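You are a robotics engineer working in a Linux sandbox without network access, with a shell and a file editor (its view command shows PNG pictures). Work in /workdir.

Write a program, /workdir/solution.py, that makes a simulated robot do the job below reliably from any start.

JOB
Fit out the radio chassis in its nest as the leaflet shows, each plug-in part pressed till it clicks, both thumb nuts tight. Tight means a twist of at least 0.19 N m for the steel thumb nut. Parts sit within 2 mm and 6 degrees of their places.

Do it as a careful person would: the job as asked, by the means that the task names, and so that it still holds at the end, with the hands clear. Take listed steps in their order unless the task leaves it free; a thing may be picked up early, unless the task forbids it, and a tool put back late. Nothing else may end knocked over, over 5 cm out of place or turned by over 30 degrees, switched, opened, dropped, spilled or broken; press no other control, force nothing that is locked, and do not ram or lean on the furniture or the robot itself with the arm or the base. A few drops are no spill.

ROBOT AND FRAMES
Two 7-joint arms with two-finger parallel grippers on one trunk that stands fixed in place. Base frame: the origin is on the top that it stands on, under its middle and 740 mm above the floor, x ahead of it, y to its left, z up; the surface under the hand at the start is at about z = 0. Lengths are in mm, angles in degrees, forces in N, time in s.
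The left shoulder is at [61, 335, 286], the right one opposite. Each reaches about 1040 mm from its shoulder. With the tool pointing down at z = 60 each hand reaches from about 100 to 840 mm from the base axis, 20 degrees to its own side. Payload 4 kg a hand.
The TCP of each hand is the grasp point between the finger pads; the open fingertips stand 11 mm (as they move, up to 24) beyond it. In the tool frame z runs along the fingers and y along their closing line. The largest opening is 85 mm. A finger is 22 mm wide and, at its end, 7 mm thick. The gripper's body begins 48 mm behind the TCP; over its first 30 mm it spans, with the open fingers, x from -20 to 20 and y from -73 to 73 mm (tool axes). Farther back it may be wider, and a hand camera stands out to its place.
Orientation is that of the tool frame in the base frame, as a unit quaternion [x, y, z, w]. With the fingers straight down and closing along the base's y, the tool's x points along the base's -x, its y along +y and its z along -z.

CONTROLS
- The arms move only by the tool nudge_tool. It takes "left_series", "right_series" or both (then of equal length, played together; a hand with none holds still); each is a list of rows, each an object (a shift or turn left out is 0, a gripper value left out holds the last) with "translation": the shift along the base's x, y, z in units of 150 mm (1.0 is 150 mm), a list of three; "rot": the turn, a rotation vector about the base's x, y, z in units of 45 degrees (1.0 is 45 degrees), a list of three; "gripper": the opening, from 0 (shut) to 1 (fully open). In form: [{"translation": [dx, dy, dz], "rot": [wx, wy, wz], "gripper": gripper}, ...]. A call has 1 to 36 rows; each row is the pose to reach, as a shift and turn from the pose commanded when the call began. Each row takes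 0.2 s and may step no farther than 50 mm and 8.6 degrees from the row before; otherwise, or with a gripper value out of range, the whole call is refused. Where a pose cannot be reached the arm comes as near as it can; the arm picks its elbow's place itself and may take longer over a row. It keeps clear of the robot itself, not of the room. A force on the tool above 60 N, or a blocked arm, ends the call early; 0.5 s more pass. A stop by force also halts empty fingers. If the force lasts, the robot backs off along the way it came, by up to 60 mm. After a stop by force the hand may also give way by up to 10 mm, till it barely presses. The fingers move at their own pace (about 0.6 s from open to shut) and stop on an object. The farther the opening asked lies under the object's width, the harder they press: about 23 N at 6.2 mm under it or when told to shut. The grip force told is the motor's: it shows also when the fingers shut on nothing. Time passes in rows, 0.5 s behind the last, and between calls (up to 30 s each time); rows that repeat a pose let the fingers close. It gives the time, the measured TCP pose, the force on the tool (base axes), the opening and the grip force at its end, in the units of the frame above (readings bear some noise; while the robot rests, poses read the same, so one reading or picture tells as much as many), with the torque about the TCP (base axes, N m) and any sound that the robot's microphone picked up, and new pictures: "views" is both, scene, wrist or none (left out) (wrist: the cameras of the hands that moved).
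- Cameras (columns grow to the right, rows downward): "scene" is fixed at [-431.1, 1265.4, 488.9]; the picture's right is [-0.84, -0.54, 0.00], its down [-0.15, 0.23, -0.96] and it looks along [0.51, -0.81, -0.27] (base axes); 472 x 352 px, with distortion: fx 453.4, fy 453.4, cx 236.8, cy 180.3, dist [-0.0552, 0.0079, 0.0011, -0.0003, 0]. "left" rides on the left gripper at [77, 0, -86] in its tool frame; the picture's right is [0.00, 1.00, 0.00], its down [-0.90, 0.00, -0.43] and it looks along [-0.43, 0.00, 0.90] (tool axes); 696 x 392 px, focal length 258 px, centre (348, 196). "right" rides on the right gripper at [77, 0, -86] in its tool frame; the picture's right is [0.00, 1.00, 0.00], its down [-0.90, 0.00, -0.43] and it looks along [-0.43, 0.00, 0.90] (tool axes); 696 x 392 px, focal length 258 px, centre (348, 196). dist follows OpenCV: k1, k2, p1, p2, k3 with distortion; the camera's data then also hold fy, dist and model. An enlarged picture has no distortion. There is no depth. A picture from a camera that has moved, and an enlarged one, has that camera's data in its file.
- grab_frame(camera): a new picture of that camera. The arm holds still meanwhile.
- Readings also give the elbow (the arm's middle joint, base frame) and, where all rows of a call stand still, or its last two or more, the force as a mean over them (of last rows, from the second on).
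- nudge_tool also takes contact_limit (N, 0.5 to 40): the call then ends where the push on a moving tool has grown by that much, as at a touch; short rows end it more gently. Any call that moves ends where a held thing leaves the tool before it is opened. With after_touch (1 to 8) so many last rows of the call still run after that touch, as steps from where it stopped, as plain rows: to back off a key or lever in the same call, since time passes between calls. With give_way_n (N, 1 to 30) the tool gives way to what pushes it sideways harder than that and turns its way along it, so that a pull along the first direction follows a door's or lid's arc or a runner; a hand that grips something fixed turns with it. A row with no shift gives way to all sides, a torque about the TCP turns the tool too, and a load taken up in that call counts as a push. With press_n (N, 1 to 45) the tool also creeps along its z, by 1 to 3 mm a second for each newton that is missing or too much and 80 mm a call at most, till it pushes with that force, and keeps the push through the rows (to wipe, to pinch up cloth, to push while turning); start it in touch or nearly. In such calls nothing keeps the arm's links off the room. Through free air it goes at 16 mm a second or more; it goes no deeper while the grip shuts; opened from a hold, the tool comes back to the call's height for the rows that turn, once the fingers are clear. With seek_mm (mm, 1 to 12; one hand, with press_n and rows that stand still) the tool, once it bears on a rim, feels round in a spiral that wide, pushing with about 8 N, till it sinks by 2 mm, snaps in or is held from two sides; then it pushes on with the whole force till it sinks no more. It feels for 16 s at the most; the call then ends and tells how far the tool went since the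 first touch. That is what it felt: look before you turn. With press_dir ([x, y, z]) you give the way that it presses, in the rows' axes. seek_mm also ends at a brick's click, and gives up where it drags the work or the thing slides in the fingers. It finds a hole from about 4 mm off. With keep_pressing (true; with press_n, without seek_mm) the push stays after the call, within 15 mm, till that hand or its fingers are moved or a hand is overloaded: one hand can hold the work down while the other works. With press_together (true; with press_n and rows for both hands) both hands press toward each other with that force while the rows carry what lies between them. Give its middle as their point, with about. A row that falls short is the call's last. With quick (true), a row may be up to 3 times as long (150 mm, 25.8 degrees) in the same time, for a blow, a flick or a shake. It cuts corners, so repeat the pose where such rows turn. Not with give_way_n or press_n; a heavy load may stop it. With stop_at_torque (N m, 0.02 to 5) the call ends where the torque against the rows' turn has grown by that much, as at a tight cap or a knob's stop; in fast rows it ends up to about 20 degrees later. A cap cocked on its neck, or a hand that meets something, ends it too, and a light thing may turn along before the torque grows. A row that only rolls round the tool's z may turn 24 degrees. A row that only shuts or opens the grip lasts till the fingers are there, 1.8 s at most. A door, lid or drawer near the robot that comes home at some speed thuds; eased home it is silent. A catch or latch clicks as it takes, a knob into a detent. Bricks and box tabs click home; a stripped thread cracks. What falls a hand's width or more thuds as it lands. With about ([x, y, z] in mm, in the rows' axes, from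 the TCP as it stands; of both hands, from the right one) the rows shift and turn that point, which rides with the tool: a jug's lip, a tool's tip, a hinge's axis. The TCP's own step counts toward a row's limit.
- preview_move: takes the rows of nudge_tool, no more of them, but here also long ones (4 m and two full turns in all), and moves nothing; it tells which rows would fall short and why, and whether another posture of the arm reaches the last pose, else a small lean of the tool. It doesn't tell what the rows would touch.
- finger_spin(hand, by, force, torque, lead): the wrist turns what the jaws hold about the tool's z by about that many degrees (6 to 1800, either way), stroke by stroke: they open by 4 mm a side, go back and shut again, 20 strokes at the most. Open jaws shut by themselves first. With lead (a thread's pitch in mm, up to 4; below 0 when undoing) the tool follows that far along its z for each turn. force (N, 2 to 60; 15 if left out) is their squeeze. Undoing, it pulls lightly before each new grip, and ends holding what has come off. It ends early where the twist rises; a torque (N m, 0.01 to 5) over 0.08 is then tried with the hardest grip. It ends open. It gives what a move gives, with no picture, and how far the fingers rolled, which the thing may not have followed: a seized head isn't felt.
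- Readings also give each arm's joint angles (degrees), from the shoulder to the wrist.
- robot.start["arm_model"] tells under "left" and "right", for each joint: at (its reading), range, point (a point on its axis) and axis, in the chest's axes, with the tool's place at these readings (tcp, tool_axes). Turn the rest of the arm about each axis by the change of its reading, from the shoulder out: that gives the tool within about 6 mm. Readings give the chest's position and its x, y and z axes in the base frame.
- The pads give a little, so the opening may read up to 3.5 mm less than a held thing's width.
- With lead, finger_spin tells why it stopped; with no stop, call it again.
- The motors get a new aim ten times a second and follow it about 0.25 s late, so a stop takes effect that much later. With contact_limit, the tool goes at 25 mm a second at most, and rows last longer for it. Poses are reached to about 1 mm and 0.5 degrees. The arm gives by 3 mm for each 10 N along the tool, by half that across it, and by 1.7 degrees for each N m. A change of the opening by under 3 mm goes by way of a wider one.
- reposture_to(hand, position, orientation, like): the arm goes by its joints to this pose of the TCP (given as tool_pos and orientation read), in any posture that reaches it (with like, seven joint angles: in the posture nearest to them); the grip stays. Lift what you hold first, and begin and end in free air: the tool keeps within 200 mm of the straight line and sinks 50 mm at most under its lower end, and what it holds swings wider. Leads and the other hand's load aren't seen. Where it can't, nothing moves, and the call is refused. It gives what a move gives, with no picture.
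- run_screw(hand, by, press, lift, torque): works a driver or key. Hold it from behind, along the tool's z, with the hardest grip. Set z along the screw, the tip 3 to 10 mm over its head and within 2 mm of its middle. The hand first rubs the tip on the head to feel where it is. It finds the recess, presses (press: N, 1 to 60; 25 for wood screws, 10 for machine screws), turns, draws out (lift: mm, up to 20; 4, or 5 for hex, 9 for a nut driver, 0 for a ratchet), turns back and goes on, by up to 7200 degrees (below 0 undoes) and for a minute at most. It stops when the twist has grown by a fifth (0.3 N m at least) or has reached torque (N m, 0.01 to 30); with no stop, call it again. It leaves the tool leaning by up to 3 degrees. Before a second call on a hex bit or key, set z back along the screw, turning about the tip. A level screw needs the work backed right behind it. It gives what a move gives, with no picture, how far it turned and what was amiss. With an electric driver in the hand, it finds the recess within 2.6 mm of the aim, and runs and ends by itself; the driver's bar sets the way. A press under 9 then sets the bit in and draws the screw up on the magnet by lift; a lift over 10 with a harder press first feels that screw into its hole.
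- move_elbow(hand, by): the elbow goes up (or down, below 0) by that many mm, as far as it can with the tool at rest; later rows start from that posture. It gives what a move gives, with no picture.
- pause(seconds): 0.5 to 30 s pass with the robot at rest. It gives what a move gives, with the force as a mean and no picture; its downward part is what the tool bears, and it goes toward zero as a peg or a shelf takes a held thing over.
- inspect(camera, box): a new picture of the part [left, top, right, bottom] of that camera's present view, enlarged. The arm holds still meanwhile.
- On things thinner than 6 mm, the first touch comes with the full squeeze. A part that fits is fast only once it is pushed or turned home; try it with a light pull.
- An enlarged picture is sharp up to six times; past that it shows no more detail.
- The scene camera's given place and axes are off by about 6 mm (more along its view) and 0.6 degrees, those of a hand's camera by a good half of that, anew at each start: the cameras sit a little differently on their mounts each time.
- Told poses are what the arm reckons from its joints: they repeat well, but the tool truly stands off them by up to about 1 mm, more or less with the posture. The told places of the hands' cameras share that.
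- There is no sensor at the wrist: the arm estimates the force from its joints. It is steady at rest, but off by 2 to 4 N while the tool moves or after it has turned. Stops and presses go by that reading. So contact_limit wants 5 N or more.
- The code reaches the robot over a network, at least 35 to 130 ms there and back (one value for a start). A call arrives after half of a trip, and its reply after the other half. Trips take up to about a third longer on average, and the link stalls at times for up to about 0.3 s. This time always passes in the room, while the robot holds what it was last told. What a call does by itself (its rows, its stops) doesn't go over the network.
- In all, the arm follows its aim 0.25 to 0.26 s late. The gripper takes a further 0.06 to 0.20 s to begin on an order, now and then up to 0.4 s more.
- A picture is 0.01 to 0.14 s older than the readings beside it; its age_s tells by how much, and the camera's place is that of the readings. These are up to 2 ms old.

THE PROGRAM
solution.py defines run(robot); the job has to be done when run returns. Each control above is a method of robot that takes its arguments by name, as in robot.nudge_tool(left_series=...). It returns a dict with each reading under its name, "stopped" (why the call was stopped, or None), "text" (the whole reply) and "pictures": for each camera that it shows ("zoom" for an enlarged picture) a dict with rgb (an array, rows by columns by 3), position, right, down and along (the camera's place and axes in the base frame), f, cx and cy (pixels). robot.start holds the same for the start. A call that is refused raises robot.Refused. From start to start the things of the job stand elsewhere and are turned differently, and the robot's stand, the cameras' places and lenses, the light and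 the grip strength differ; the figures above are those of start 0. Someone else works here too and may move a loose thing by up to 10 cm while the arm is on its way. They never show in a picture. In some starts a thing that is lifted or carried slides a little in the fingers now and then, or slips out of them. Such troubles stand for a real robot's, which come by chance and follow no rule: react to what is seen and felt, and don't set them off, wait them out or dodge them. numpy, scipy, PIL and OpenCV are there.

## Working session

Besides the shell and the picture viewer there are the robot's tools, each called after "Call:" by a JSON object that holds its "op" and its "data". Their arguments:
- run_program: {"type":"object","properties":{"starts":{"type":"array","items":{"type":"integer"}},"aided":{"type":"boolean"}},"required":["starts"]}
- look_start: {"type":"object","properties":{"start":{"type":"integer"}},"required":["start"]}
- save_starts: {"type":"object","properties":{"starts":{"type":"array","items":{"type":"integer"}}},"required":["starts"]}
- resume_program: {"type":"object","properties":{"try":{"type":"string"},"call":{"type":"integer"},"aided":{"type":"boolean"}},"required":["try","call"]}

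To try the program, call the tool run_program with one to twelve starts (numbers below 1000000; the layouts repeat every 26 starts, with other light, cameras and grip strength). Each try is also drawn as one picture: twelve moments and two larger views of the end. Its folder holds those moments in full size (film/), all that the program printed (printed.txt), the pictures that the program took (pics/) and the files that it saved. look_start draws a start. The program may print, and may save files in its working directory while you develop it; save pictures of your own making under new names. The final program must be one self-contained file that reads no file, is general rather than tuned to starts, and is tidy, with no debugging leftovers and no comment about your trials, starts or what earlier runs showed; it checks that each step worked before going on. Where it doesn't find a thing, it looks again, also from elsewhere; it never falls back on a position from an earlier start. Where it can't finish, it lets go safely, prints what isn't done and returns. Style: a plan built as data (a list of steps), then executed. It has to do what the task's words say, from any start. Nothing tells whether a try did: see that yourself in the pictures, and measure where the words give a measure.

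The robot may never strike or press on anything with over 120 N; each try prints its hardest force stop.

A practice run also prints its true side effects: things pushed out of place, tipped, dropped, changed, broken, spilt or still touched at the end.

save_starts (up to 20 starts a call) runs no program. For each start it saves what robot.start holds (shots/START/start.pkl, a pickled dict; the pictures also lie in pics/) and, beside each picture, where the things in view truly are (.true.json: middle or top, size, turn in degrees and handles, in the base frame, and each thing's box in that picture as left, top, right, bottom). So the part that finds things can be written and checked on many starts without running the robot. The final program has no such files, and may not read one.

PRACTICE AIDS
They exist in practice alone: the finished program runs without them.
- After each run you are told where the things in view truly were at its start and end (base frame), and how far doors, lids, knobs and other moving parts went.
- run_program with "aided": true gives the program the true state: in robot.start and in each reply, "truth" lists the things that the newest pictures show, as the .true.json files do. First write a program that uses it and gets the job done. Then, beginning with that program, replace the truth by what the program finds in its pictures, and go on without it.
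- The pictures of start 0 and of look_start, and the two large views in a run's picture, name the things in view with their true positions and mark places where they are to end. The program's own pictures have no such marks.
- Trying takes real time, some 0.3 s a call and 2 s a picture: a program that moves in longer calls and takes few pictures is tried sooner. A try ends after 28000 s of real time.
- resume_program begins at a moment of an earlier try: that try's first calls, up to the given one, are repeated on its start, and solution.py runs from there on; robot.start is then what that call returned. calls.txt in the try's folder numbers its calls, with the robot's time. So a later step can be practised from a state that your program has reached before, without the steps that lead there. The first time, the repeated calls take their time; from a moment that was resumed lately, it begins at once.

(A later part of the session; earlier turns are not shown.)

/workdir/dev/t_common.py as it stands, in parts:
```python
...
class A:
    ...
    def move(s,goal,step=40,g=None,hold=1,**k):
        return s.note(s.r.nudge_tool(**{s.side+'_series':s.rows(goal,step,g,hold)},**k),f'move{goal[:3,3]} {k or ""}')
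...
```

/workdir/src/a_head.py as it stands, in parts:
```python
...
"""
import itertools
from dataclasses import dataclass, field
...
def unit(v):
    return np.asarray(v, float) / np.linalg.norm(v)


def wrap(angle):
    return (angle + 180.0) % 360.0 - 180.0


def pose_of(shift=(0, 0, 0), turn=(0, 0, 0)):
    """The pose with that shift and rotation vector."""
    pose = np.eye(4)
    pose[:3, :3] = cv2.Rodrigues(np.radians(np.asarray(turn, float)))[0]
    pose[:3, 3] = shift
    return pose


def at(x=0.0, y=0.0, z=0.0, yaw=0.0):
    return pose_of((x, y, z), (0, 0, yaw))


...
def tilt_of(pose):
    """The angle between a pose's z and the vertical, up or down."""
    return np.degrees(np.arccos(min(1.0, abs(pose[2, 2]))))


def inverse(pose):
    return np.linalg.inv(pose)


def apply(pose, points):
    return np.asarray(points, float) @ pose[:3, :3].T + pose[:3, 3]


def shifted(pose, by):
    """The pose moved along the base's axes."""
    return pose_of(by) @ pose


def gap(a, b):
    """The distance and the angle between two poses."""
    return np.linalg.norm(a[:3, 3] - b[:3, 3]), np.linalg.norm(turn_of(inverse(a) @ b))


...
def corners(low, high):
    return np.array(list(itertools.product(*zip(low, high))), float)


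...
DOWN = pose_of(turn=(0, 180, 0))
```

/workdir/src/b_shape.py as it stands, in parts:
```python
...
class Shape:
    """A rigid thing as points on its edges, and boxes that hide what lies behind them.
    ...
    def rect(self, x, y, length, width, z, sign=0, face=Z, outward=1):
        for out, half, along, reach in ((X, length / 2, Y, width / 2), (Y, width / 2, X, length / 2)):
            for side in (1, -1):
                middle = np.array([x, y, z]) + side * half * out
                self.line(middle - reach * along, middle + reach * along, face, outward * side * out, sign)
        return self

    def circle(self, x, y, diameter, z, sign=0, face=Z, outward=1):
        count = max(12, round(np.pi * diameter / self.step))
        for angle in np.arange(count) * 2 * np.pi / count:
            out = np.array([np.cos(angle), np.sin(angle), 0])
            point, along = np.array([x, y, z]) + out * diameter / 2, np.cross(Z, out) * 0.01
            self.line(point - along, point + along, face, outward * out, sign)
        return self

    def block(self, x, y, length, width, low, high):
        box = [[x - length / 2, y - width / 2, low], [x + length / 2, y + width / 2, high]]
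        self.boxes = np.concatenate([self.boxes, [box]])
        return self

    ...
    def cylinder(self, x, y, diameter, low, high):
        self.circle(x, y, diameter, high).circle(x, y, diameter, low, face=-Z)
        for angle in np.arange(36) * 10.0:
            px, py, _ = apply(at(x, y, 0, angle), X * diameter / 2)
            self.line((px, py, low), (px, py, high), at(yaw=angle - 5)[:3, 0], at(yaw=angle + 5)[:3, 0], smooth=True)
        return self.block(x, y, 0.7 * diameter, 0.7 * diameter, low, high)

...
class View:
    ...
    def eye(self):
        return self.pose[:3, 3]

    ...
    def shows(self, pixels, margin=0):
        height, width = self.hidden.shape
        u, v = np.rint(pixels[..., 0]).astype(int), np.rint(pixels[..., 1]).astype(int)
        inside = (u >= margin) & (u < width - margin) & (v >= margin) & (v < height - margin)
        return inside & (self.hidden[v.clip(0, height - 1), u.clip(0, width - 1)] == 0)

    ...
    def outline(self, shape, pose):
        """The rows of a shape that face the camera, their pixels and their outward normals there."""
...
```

```bash
cd /workdir; cat > src/d_parts.py <<'E'


# ---------------------------------------------------------------- the things of the job and the plan

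@dataclass(eq=False)
class Kind:
    """A kind of thing, in its own frame: the origin under its middle, x along it, z up."""
    name: str
    size: tuple                 # length, width, height
    tint: tuple                 # the colour of its top against the bench's, see tint_of
    tips: float = 10.0          # the height of the fingertips that hold it
    rim: float = 7.0            # the height up to which the fingers must leave it free when it is fitted
    symmetry: int = 180         # a turn that leaves it the same; 30 stands for a round thing
    shape: Shape = None
    blocks: tuple = None        # the room that it takes, as (x, y, length, width, low, high); the last is held

    def __post_init__(self):
        length, width, height = self.size
        self.shape = self.shape or Shape(0.7).box(0, 0, length, width, 0, height)
        self.blocks = self.blocks or ((0, 0, length, width, 0, height),)

    def outer(self, margin=0.0):
        """The corners of the box round it."""
        length, width, height = self.size
        return corners((-length / 2 - margin, -width / 2 - margin, 0), (length / 2 + margin, width / 2 + margin, height))


@dataclass(eq=False)
class Thing:
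    kind: Kind
    pose: np.ndarray
    fitted: bool = False


@dataclass(eq=False)
class Step:
    title: str
    action: str                 # lay, plug or screw
    kind: Kind
    place: tuple                # where its origin belongs, in the chassis's frame


BOARD_LEVEL, SOCKET_LEVEL, BRIDGE_LEVEL, NUT_LEVEL, STUD_TOP, STUD_X = 20.0, 21.6, 52.6, 57.6, 68.0, 72.0
RED_PIN = np.array([-77.0, 60.0, 24.0])

BROWN = Kind("brown power connector", (34, 14, 24), (0.27, -0.22, -0.95))
GREY = Kind("grey speaker connector", (28, 14, 24), (-0.05, 0.15, -0.52))
YELLOW = Kind("yellow phone connector", (22, 14, 24), (0.13, -1.02, -0.42))
TUNER = Kind("silver tuner", (42, 13, 30), (-0.09, 0.19, 0.10), tips=16)
WIRELESS = Kind("blue wireless module", (28, 13, 30), (-0.41, 0.72, -0.42), tips=16)
CAN = Kind("gold shield can", (26, 22, 16), (0.14, -0.53, -0.28), tips=8, rim=5)
SINK = Kind("black heat sink", (40, 20, 26), (-0.07, 0.19, -1.4), tips=12)
RELAY = Kind("orange relay", (15, 15, 22), (0.49, -0.45, -0.30), symmetry=90)
GREEN_FUSE = Kind("green blade fuse", (19, 5, 19), (-0.49, -0.22, -0.45))
RED_FUSE = Kind("red blade fuse", (19, 5, 19), (0.70, 0.02, -0.56))
SPACER = Kind("white spacer", (14, 14, 31), (-0.07, 0.14, 0.29), tips=21, symmetry=30,
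              shape=Shape(0.6).cylinder(0, 0, 14, 0, 31).circle(0, 0, 6.6, 31, outward=-1))
NUT = Kind("steel thumb nut", (25, 25, 17), (-0.07, 0.18, 0.09), tips=10.5, symmetry=30,
           shape=Shape(0.6).circle(0, 0, 23.4, 17).circle(0, 0, 6.5, 17, 1, outward=-1))

SOCKETS = [(BROWN, -46, 50), (GREY, 2, 50), (YELLOW, 46, 50), (TUNER, -34, 0), (WIRELESS, 37, 0), (CAN, -14, -47),
           (SINK, -56, -47), (RELAY, 16, -47), (RELAY, 40, -47), (GREEN_FUSE, 67, -30), (RED_FUSE, 67, -56)]


def bridge_shape():
    shape = Shape(1.5).rect(0, 0, 166, 18, 5).rect(0, 0, 98.6, 10.9, 16)
    shape.step = 0.5
    for x in (STUD_X, -STUD_X):
        shape.circle(x, 0, 7.5, 5, 1, outward=-1)
    return shape.block(0, 0, 99, 11, 5, 16).block(0, 0, 166, 18, 0, 5)


def board_shape():
    shape = Shape(2.0).rect(0, 0, 166, 136, 1.2, -1).circle(*RED_PIN[:2], 10, 1.6, 1)
    shape.circle(STUD_X, 0, 6.8, 1.6).circle(-STUD_X, 0, 6.8, 1.6).rect(5, 0, 18.4, 11.8, 23.65, 1)
    for kind, x, y in SOCKETS:
        socket = x, y, kind.size[0] + 5.8, kind.size[1] + 5.8
        shape.rect(*socket, 1.6 + kind.rim, 1).block(*socket, 1.6, 1.6 + kind.rim)
    return shape.block(5, 0, 17, 17, 2, 23)


CHASSIS_WALLS = ((0, 74, 178, 2, 10, 24.9), (0, -74, 178, 2, 10, 24.9), (88, 0, 2, 150, 10, 24.9), (-88, 0, 2, 150, 10, 24.9))


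def chassis_shape():
    shape = Shape(2.5).rect(0, 0, 178, 150, 25).rect(0, 0, 173.7, 145.8, 25, 1, outward=-1)
    shape.rect(0, 0, 172.6, 144.1, 14, 1).rect(0, 0, 209.6, 181.8, 10.9, 1)
    shape.step = 1.0
    for wall in CHASSIS_WALLS:
        shape.block(*wall)
    for i, j in itertools.product((1, -1), repeat=2):
        clamp = 96.65 * i, 59 * j, 13.7, 21.6
        shape.circle(77 * i, 60 * j, 10, 20).rect(*clamp, 18.7).block(*clamp, 10, 18.7)
    for i in (1, -1):
        shape.circle(0, 45 * i, 10, 20).circle(STUD_X * i, 0, 4, STUD_TOP)
    return shape.circle(0, 0, 10, 20)


BRIDGE = Kind("hold-down bridge", (166, 18, 16), (-0.08, 0.18, 0.36), tips=7, rim=5, shape=bridge_shape(),
              blocks=((0, 0, 166, 18, 0, 5), (0, 0, 100, 12, 5, 16)))
BOARD = Kind("green main board", (166, 136, 24), (-0.43, -0.2, -0.73), tips=9.6, rim=3, symmetry=360,
             shape=board_shape(), blocks=((0, 0, 166, 136, 0, 2), (5, 0, 18, 20, 2, 23.6)))
CHASSIS = Kind("chassis", (210, 182, 25), (-0.08, 0.18, 0.2), shape=chassis_shape(),
               blocks=((0, 0, 210, 182, 0, 19), *CHASSIS_WALLS, (STUD_X, 0, 6, 6, 19, STUD_TOP), (-STUD_X, 0, 6, 6, 19, STUD_TOP)))

PLAN = [
    Step("board onto the studs, red ring over the red pin", "lay", BOARD, (0, 0, BOARD_LEVEL)),
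    *[Step(f"{kind.name} into its socket", "plug", kind, (x, y, SOCKET_LEVEL)) for kind, x, y in SOCKETS],
    Step("first spacer onto its stud", "lay", SPACER, (-STUD_X, 0, SOCKET_LEVEL)),
    Step("second spacer onto its stud", "lay", SPACER, (STUD_X, 0, SOCKET_LEVEL)),
    Step("bridge onto the spacers", "lay", BRIDGE, (0, 0, BRIDGE_LEVEL)),
    Step("first thumb nut tight", "screw", NUT, (-STUD_X, 0, NUT_LEVEL)),
    Step("second thumb nut tight", "screw", NUT, (STUD_X, 0, NUT_LEVEL)),
]
E
cat > src/e_body.py <<'E'


# ---------------------------------------------------------------- the robot's body and the room

SHOULDER = {"left": np.array([60.0, 330.0, 285.0]), "right": np.array([60.0, -330.0, 285.0])}
JOINT_SIGN = {"left": np.array([-1, 1, 1, 1, 1, 1, 1]), "right": np.array([1, 1, -1, 1, -1, 1, -1])}
JOINT_LOW, JOINT_HIGH = np.array([[-170, -122, -170, 10, -170, -114, -168], [170, 122, 170, 143, 170, 114, 168]])
UPPER_ARM, FOREARM, HAND = 420.8, 314.3, 309.5
CAMERA = pose_of((77, 0, -86.1), (0, -25.5, 0)) @ at(yaw=90)
CAMERA_PICTURE = {"f": 257.7, "middle": np.array([348, 196]), "size": np.array([696, 392])}


def fingertip(opening):
    """How far the fingertips stand beyond the TCP."""
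    return np.sqrt(57.0 ** 2 - (opening / 2 - 6) ** 2) - 33.0


def upright_tool(side, x, y, z, roll=0.0):
    """The tool straight down at a point; without roll, its camera is on the side away from the shoulder."""
    return at(x, y, z, np.degrees(np.arctan2(y - SHOULDER[side][1], x - SHOULDER[side][0])) + 180 + roll) @ DOWN


def joints_for(side, pose, swivel=0.0):
    """The joint angles for a tool pose, with the elbow swung that far from its highest place; or None."""
    reach = pose[:3, 3] - HAND * pose[:3, 2] - SHOULDER[side]
    span = np.linalg.norm(reach)
    if not UPPER_ARM - FOREARM < span < UPPER_ARM + FOREARM:
        return None
    along = reach / span
    out = pose_of(turn=-swivel * along)[:3, :3] @ unit(Z - along * along[2])
    cosine = (UPPER_ARM ** 2 + span ** 2 - FOREARM ** 2) / (2 * span * UPPER_ARM)
    upper, hinge = cosine * along + np.sqrt(1 - cosine ** 2) * out, np.cross(out, along)
    frame = np.stack([np.cross(hinge, upper), hinge, upper], 1)
    bend = np.degrees(np.arccos(np.clip(upper @ (reach - UPPER_ARM * upper) / FOREARM, -1, 1)))
    wrist = (frame @ pose_of(turn=bend * Y)[:3, :3]).T @ pose[:3, :3] * [-1, -1, 1]
    joints = wrap(np.r_[swing_angles(frame, 2), bend, swing_angles(wrist, 0)]) * JOINT_SIGN[side]
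    return joints if (joints >= JOINT_LOW).all() and (joints <= JOINT_HIGH).all() else None


def swing_angles(turn, small):
    """A rotation as turns about z, y and z, of which the one with that index is within a right angle."""
    angles = np.degrees([np.arctan2(turn[1, 2], turn[0, 2]), np.arccos(np.clip(turn[2, 2], -1, 1)),
                         np.arctan2(turn[2, 1], -turn[2, 0])])
    return angles if abs(angles[small]) <= 90 else angles * [1, -1, 1] + [180, 0, 180]


def links(side, joints):
    """The elbows, wrists and tool poses for some rows of joint angles."""
    angles = np.atleast_2d(joints) * JOINT_SIGN[side] + [0, 0, 0, 0, 0, 0, 180]
    upper = Rotation.from_euler("ZYZ", angles[:, :3], degrees=True)
    fore = upper * Rotation.from_euler("YZ", angles[:, 3:5], degrees=True)
    tool = np.tile(np.eye(4), (len(angles), 1, 1))
    tool[:, :3, :3] = (fore * Rotation.from_euler("YZ", angles[:, 5:], degrees=True)).as_matrix()
    elbow = SHOULDER[side] + upper.apply(UPPER_ARM * Z)
    wrist = elbow + fore.apply(FOREARM * Z)
    tool[:, :3, 3] = wrist + HAND * tool[:, :3, 2]
    return elbow, wrist, tool


def hand_balls(opening):
    """The gripper and its camera as balls (x, y, z, radius) in the tool frame."""
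    tip, half = fingertip(opening), opening / 2
    balls = [(0, 0, z, 46) for z in (-135, -190, -250)] + [(0, 0, -95, 40), (80, 0, -106, 21)]
    for s in (1, -1):
        balls += [(52, 22 * s, -165, 30), (0, 18 * s, -68, 22), (0, s * (half / 2 + 36), tip - 88, 20)]
        balls += [(x, s * (half + 3.5), tip - up, 3.5) for x in (-7.5, 0, 7.5) for up in (3.5, 12, 21)]
        balls += [(x, s * (half + out), tip - up, r) for x in (-6, 6) for out, up, r in ((5, 30, 6), (9, 41, 8), (22, 52, 10))]
    return np.array(balls, float)


def body_balls(side, joints, hand):
    """A whole arm as balls in the base frame, for each row of joint angles."""
    elbow, wrist, tool = links(side, joints)
    chain = [(SHOULDER[side] + share * (elbow - SHOULDER[side]), 52) for share in (0.35, 0.55, 0.75)] + [(elbow, 68)]
    chain += [(elbow + share * (wrist - elbow), 50) for share in (0.25, 0.5, 0.75, 1.0)]
    centres = np.concatenate([np.stack([centre for centre, _ in chain], 1),
                              hand[:, :3] @ tool[:, :3, :3].transpose(0, 2, 1) + tool[:, None, :3, 3]], 1)
    radii = np.r_[[radius for _, radius in chain], hand[:, 3]]
    return np.concatenate([centres, np.broadcast_to(radii[:, None], centres.shape[:2] + (1,))], 2)


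@dataclass(eq=False)
class Solid:
    """A box, grown all round by a radius, that the arms keep a margin away from."""
    pose: np.ndarray
    half: tuple
    radius: float = 0.0
    margin: float = 0.0

    def points(self):
        box = corners(-np.array(self.half), self.half)
        return apply(self.pose, (box[:, None] + self.radius * DIRECTIONS).reshape(-1, 3))


DIRECTIONS = np.array([unit(d) for d in itertools.product((-1, 0, 1), repeat=3) if any(d)])


def block_solid(pose, x, y, length, width, low, high, margin=0.0):
    return Solid(pose @ at(x, y, (low + high) / 2), (length / 2, width / 2, (high - low) / 2), margin=margin)


def ball_solids(balls, margin=0.0):
    return [Solid(at(*ball[:3]), (0, 0, 0), ball[3], margin) for ball in balls]


class Space:
    """Tells how far points are from some solids."""

    def __init__(self, solids):
        frames = inverse(np.array([solid.pose for solid in solids]))
        self.axes, self.origins = frames[:, :3, :3].reshape(-1, 3).T, frames[:, :3, 3].ravel()
        self.halves = np.ravel([solid.half for solid in solids])
        self.radii = np.array([solid.radius + solid.margin for solid in solids])

    def distance(self, points):
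        beyond = np.abs(points @ self.axes + self.origins) - self.halves
        x, y, z = beyond[..., 0::3], beyond[..., 1::3], beyond[..., 2::3]
        outside = np.sqrt(np.maximum(x, 0) ** 2 + np.maximum(y, 0) ** 2 + np.maximum(z, 0) ** 2)
        return (outside + np.minimum(np.maximum(np.maximum(x, y), z), 0) - self.radii).min(-1)

    def clearance(self, balls):
        return self.distance(balls[..., :3]) - balls[..., 3]

    def in_sight(self, eye, points):
        """Whether the lines from the eye to some points are free."""
        return self.distance(eye + np.linspace(0.05, 0.95, 13)[:, None, None] * (points - eye)).min(0) > 0


BENCH_SIZE = np.array([800.0, 1200.0])
LEAFLET_SHEET = np.array([(-210, -97, 1), (210, -97, 1), (210, 38, 265), (-210, 38, 265)], float)
TRUNK = [Solid(at(60, 330, 140), (0, 0, 140), 46, 14), Solid(at(60, -330, 140), (0, 0, 140), 46, 14),
         Solid(at(-20, 0, 0), (0, 0, 0), 58, 6), Solid(at(-35, 0, 92), (95, 27, 13), 0, 10),
         Solid(pose_of((-80, 0, 400), (0, -13.1, 0)), (0, 0, 308), 22, 14)]


class Room:
    """What is known of the bench and of all that stands on it."""

    def __init__(self, bench, leaflet):
        self.bench, self.leaflet = bench, leaflet
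        self.things = []

    def uprights(self):
        """The robot's trunk and the leaflet's stand."""
        sheet = self.leaflet @ pose_of((0, -29.5, 133), (-27.1, 0, 0))
        return TRUNK + [Solid(sheet @ at(0, 25, 0), (210, 25, 149), margin=10),
                        block_solid(self.leaflet, 0, 50, 420, 100, 0, 190, 10)]

    def solids(self, without=None):
        """All that an arm may hit, apart from the other arm; walls run behind the bench and at its right end."""
        depth, width = BENCH_SIZE
        around = [block_solid(self.bench, 0, 0, 4000, 4000, -100, 0),
                  block_solid(self.bench, depth / 2 + 500, 0, 1000, 4000, 0, 2000, 20),
                  block_solid(self.bench, 0, -width / 2 - 500, 4000, 1000, 0, 2000, 20)]
        return around + self.uprights() + [block_solid(thing.pose, *block) for thing in self.things
                                           if thing is not without for block in thing.kind.blocks]
E
cat > src/f_ways.py <<'E'


# ---------------------------------------------------------------- postures and ways between them

CARRY_HEIGHT = 95.0     # a carried thing's foot stays this high, well over the studs
LOOK_BACK = 75.0        # the tool stands this far back from a thing to look at it


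@dataclass(eq=False)
class Station:
    """Tool poses that an arm takes in turn, the first reached by its joints, with one swing of the elbow."""
    side: str
    poses: list
    joints: np.ndarray
    hand: np.ndarray
    cost: float


def station_for(side, poses, hand, space):
    """The most comfortable station for these poses, or None."""
    best = None
    for swivel in (0, 20, -20, 40, -40, 60, -60):
        if best and best.cost <= 0.15 * abs(swivel):
            break
        joints = [joints_for(side, pose, swivel) for pose in poses]
        if any(row is None for row in joints):
            continue
        joints = np.array(joints)
        balls = body_balls(side, joints, hand)
        clear = space.clearance(balls).min(0)
        if clear[8:].min() < 0:
            return None
        if clear.min() >= 0:
            crowded = np.maximum(0, 1 - clear / np.clip(balls[0, :, 3], 3, 25)) ** 2 * np.clip(balls[0, :, 3] / 2, 1, 10)
            strained = np.maximum(0, 1 - np.minimum(joints - JOINT_LOW, JOINT_HIGH - joints).min(0) / 15) ** 2
            cost = crowded.sum() + 8 * strained.sum() + 0.15 * abs(swivel)
            if not best or cost < best.cost:
                best = Station(side, poses, joints, hand, cost)
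    return best


def waypoints(side, rolls):
    """Postures high over the bench, to pass through or to wait in."""
    found = []
    for azimuth, (reach, z) in itertools.product(range(-135, 136, 15), ((300, 210), (480, 210), (260, 400), (480, 400))):
        joints = joints_for(side, upright_tool(side, *apply(at(*SHOULDER[side][:2], z, azimuth), reach * X)))
        found += [np.r_[joints[:6], roll] for roll in rolls if joints is not None]
    return found


def sweep(start, end):
    """The joint angles along a move."""
    return np.linspace(start, end, 3 + int(np.abs(end - start)[:6].max() / 2.5 + abs(end[6] - start[6]) / 10))


def route(side, start, goal, hand, space):
    """Postures that lead to the goal by plain joint moves, all clear of the space; or None."""
    nodes = [start, goal] + waypoints(side, {start[6], goal[6], 0.0})
    for tool, up in itertools.product(links(side, [start, goal])[2], (60, 140, 260)):
        nodes += [joints for joints in [joints_for(side, shifted(tool, up * Z))] if joints is not None]
    clear = space.clearance(body_balls(side, nodes, hand))
    needed = np.minimum(15, clear[:2].min(0) - 3)
    nodes = np.array(nodes)[(clear >= needed).all(1)]
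    lengths = np.abs(nodes[:, None] - nodes[None])
    lengths = lengths.max(2) + 0.3 * lengths[..., :6].sum(2) + 30 * (1 - np.eye(len(nodes)))

    def free(a, b):
        joints = sweep(nodes[a], nodes[b])
        track = links(side, joints)[2][:, :3, 3]
        return (np.linalg.norm(track - np.linspace(track[0], track[-1], len(track)), axis=1).max() < 170
                and track[:, 2].min() > track[[0, -1], 2].min() - 35
                and all((space.clearance(body_balls(side, rows, hand)) >= needed).all() for rows in (joints[2::4], joints)))

    queue, reached = [(0.0, 0.0, (0,))], set()
    for _ in range(6000):
        if not queue:
            break
        _, length, path = heapq.heappop(queue)
        if path[-1] in reached or len(path) > 1 and not free(*path[-2:]):
            continue
        if path[-1] == 1:
            return nodes[list(path[1:])]
        reached.add(path[-1])
        for k in set(range(len(nodes))) - reached:
            heapq.heappush(queue, (length + lengths[path[-1], k] + lengths[k, 1], length + lengths[path[-1], k], path + (k,)))
    return None


@dataclass(eq=False)
class Grasp:
    """The tool's pose in a thing's frame, and the thing's width between the fingers."""
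    pose: np.ndarray
    width: float


def grasp_of(kind, turn, pitch, fitting):
    """The grasp from above, turned about the thing's axis and pitched about the fingers' closing line."""
    x, y, length, width, low, high = kind.blocks[-1]
    width = length if turn % 180 and kind.symmetry >= 180 else width
    lowest = (kind.rim if fitting else low + 0.5) + 1.5
    tips = max(kind.tips, lowest + 11 * abs(np.sin(np.radians(pitch))))
    middle = (high - tips) / 2
    pose = at(x, y, tips + middle * np.cos(np.radians(pitch)), turn) @ DOWN @ pose_of(turn=pitch * Y)
    return Grasp(pose @ at(z=middle - fingertip(width)), width)


@dataclass(eq=False)
class Transfer:
    """How one arm takes a thing and brings it to a goal pose."""
    grasp: Grasp
    goal: np.ndarray
    take: Station
    leave: Station
    cost: float


class Planner:
    """Chooses the arm, the grasp and the postures for moving one thing."""

    def __init__(self, room, thing, shunned):
        self.room, self.thing, self.kind, self.shunned = room, thing, thing.kind, shunned
        self.space, self.sight = Space(room.solids(without=thing)), Space(room.uprights()[-2:])

    def station(self, side, poses, opening):
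        station = station_for(side, poses, hand_balls(opening), self.space)
        if station:
            station.cost += sum(25 for other, pose in self.shunned if other == side and max(gap(pose, poses[0])) < 6)
        return station

    def taking(self, side, pose, grasp):
        tool = pose @ grasp.pose
        look = tool @ at(z=-LOOK_BACK)
        if self.sight.in_sight((look @ CAMERA)[:3, 3], apply(pose, self.kind.outer()[1::2] * [0.5, 0.5, 1])).all():
            return self.station(side, [look, shifted(tool, 22 * Z), tool, shifted(tool, CARRY_HEIGHT * Z)], grasp.width + 12)

    def leaving(self, side, goal, grasp, spinning=False):
        tool = goal @ grasp.pose
        high = shifted(tool, max(35, CARRY_HEIGHT - goal[2, 3]) * Z)
        station = self.station(side, [high, tool], grasp.width + 6)
        if station and spinning:
            joints = [np.r_[station.joints[1, :6], roll] for roll in range(-180, 180, 15)]
            station.cost += 3 * max(0, 10 - self.space.clearance(body_balls(side, joints, station.hand[:5]))[:, 8:].min())
        return station

    def direct(self, pose, goal, action):
        """The best way to fit the thing from that pose with one grasp, or None."""
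        kind, best = self.kind, None
        turns = range(0, 360, min(180, kind.symmetry))
        for pitch, side in itertools.product((0,) if action == "screw" else (0, 8, -8, 16, -16, 24, -24), SHOULDER):
            price = 0.4 * abs(pitch) + 0.04 * pitch ** 2
            if best and best.cost <= price:
                break
            grasps = {turn: grasp_of(kind, turn, pitch, True) for turn in turns}
            takes = {turn: self.taking(side, pose, grasps[turn]) for turn in turns}
            leaves = {turn: any(takes.values()) and self.leaving(side, goal, grasps[turn], action == "screw") for turn in turns}
            for a, b in itertools.product(turns, repeat=2):
                if takes[a] and leaves[b] and (b - a) % kind.symmetry == 0:
                    cost = price + takes[a].cost + leaves[b].cost + travel_price(takes[a], leaves[b])
                    if not best or cost < best.cost:
                        best = Transfer(grasps[a], goal @ at(yaw=b - a), takes[a], leaves[b], cost)
        return best

    def easiest_take(self):
        """The best (cost, grasp, station) for lifting the thing just to set it down elsewhere, or None."""
        kind, best = self.kind, None
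        turns = range(0, 360, 180 if kind.blocks[-1][2] > 60 or kind is BOARD else min(90, kind.symmetry))
        for pitch, side in itertools.product((0, 10, -10, 20, -20, 30, -30, 40, -40, 50, -50), SHOULDER):
            price = 0.2 * abs(pitch) + 0.005 * pitch ** 2
            if best and best[0] <= price:
                break
            for turn in turns:
                grasp = grasp_of(kind, turn, pitch, False)
                take = self.taking(side, self.thing.pose, grasp)
                if take and (not best or price + take.cost < best[0]):
                    best = price + take.cost, grasp, take
        return best

    def via_bench(self, price, grasp, take, spots, goal, action):
        """The best way to set the thing down at one of some free spots, from where it can be fitted; or None."""
        best = None
        for spot, yaw in itertools.product(spots, range(0, 360, 45)):
            rest = at(*spot[:2], 0, yaw)
            leave = self.leaving(take.side, rest, grasp)
            if leave and (not best or price + leave.cost < best.cost - 15):
                onward = self.direct(rest, goal, action)
                cost = price + leave.cost + travel_price(take, leave) + (onward.cost if onward else np.inf)
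                if onward and (not best or cost < best.cost):
                    best = Transfer(grasp, rest, take, leave, cost)
        return best


def travel_price(take, leave):
    return 0.02 * np.abs(take.joints[-1] - leave.joints[0]).max()
E
sed -i 's/^import itertools/import heapq\nimport itertools/; /least_squares/d' src/a_head.py
cat > dev/lib.py <<'E'
import sys,pickle,glob,json,time,os
sys.path.insert(0,'/workdir/dev')
exec(compile(''.join(open(f).read() for f in sorted(glob.glob('/workdir/src/*.py'))),'/workdir/all.py','exec'))
open('/workdir/all.py','w').write(''.join(open(f).read() for f in sorted(glob.glob('/workdir/src/*.py'))))
np.set_printoptions(precision=2,suppress=True,linewidth=170)
def load(f): return pickle.load(open(f,'rb'))
KINDS={s.kind.name:s.kind for s in PLAN}
def true_things(s):
    out=[]
    for c in('scene','left','right'):
        for t in json.load(open(f'/workdir/shots/{s}/pics/000_{c}.true.json'))['things']:
            if not any(u['name']==t['name'] and u['centre']==t['centre'] for u in out): out.append(t)
    return out
def draw(view,shape,pose,sc=2,im=None,col=(255,0,255)):
    if im is None: im=cv2.resize(view.rgb[:,:,::-1].astype(np.uint8),None,fx=sc,fy=sc,interpolation=cv2.INTER_CUBIC)
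    rows,px,n=view.outline(shape,pose)
    for p in px[view.shows(px)]: cv2.circle(im,tuple(np.rint((p+.5)*sc-.5).astype(int)),1,col,-1)
    return im
E
cat > dev/p1.py <<'E'
from lib import *
B=load('/workdir/dev/benches.pkl')
for side in SHOULDER:
  for sw in(0,30):
    T=at(400,100,100,30)@DOWN@pose_of(turn=(5,10,0));q=joints_for(side,T,sw);print(q,gap(links(side,q)[2][0],T))
for s in map(int,sys.argv[1:]):
    T=true_things(s);lf=[t for t in T if t['name']=='leaflet'][0]
    room=Room(B[s],at(*lf['centre'][:2],0,lf['yaw']))
    ch=B[s]@at(-60,0,0,-90);room.things=[Thing(CHASSIS,ch,True)]
    for t in T:
        if t['name'] in KINDS: room.things.append(Thing(KINDS[t['name']],at(*t['centre'][:2],12 if t['name']==BOARD.name and t['centre'][2]>20 else 0,t['yaw'])))
    line=[];t0=time.time()
    for st in PLAN:
        th=[t for t in room.things if t.kind is st.kind and not t.fitted];goal=ch@at(*st.place)
        if not th: room.things.append(Thing(st.kind,goal,True));line.append('?');continue
        th=th[0];P=Planner(room,th,[]);tr=P.direct(th.pose,goal,st.action)
        d=lambda g,sn:f"{sn.side[0]}{tilt_of(g.pose):.0f}"
        txt=f"{d(tr.grasp,tr.take)}:{tr.cost:.0f}" if tr else 'none'
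        if tr:
            t1=time.time();r=route(tr.take.side,tr.take.joints[-1],tr.leave.joints[0],tr.take.hand,Space(room.solids(th)))
            if r is None or len(r)>1: txt+=f"/{None if r is None else len(r)}({time.time()-t1:.0f}s)"
        if not tr or tr.cost>30:
            e=P.easiest_take();txt=f"<{st.kind.name.split()[-1]} {th.pose[:2,3].round()} {txt} easy {e and (round(e[0]),d(e[1],e[2]))}>"
        line.append(txt);th.pose=goal;th.fitted=True
    print(s,f'{time.time()-t0:.0f}s',*line,flush=True)
E
cd dev; (python3 p1.py $(seq 0 12) > /tmp/a.txt 2>&1 &  python3 p1.py $(seq 13 25) > /tmp/b.txt 2>&1; wait); cat /tmp/a.txt /tmp/b.txt
```

```text
[ 25.75  30.72   0.   109.95 -16.67  42.07 136.93] (np.float64(2.0495186137532011e-13), np.float64(3.5474495620326286e-14))
[ -6.85  39.53 -49.05 109.95  25.57  44.32  96.43] (np.float64(1.8198773652309366e-13), np.float64(3.8926632536907736e-14))
[ 52.15  51.36  -0.    65.93   0.89  73.86 157.52] (np.float64(3.228085657724633e-13), np.float64(3.165852440098405e-14))
Traceback (most recent call last):
  File "/workdir/dev/p1.py", line 5, in <module>
    T=at(400,100,100,30)@DOWN@pose_of(turn=(5,10,0));q=joints_for(side,T,sw);print(q,gap(links(side,q)[2][0],T))
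                                                                                         ~~~~~^^^^^^^^
  File "/workdir/all.py", line 480, in links
    angles = np.atleast_2d(joints) * JOINT_SIGN[side] + [0, 0, 0, 0, 0, 0, 180]
             ~~~~~~~~~~~~~~~~~~~~~~^~~~~~~~~~~~~~~~~~
TypeError: unsupported operand type(s) for *: 'NoneType' and 'int'
[ 25.75  30.72   0.   109.95 -16.67  42.07 136.93] (np.float64(2.0495186137532011e-13), np.float64(3.5474495620326286e-14))
[ -6.85  39.53 -49.05 109.95  25.57  44.32  96.43] (np.float64(1.8198773652309366e-13), np.float64(3.8926632536907736e-14))
[ 52.15  51.36  -0.    65.93   0.89  73.86 157.52] (np.float64(3.228085657724633e-13), np.float64(3.165852440098405e-14))
Traceback (most recent call last):
  File "/workdir/dev/p1.py", line 5, in <module>
    T=at(400,100,100,30)@DOWN@pose_of(turn=(5,10,0));q=joints_for(side,T,sw);print(q,gap(links(side,q)[2][0],T))
                                                                                         ~~~~~^^^^^^^^
  File "/workdir/all.py", line 480, in links
    angles = np.atleast_2d(joints) * JOINT_SIGN[side] + [0, 0, 0, 0, 0, 0, 180]
             ~~~~~~~~~~~~~~~~~~~~~~^~~~~~~~~~~~~~~~~~
TypeError: unsupported operand type(s) for *: 'NoneType' and 'int'
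```

```bash
cd /workdir/dev; sed -i '3,5d' p1.py; export OMP_NUM_THREADS=1 OPENBLAS_NUM_THREADS=1; (timeout 500 python3 p1.py $(seq 0 12) > /tmp/a.txt 2>&1 &  timeout 500 python3 p1.py $(seq 13 25) > /tmp/b.txt 2>&1; wait); cat /tmp/a.txt /tmp/b.txt
```

```text
0 2s r0:8 l0:1 <connector [577. 477.] l16:39/2(0s) easy (2, 'l10')> l0:2 ? <module [280.  36.] none easy None> ? <sink [84. 65.] none easy (3, 'r10')> l0:4 r0:1 ? r0:1 r0:0 l0:1 r0:1 r0:0 r0:1
Traceback (most recent call last):
  File "/workdir/dev/p1.py", line 4, in <module>
    T=true_things(s);lf=[t for t in T if t['name']=='leaflet'][0]
                        ~~~~~~~~~~~~~~~~~~~~~~~~~~~~~~~~~~~~~~^^^
IndexError: list index out of range
Traceback (most recent call last):
  File "/workdir/dev/p1.py", line 4, in <module>
    T=true_things(s);lf=[t for t in T if t['name']=='leaflet'][0]
                        ~~~~~~~~~~~~~~~~~~~~~~~~~~~~~~~~~~~~~~^^^
IndexError: list index out of range
```

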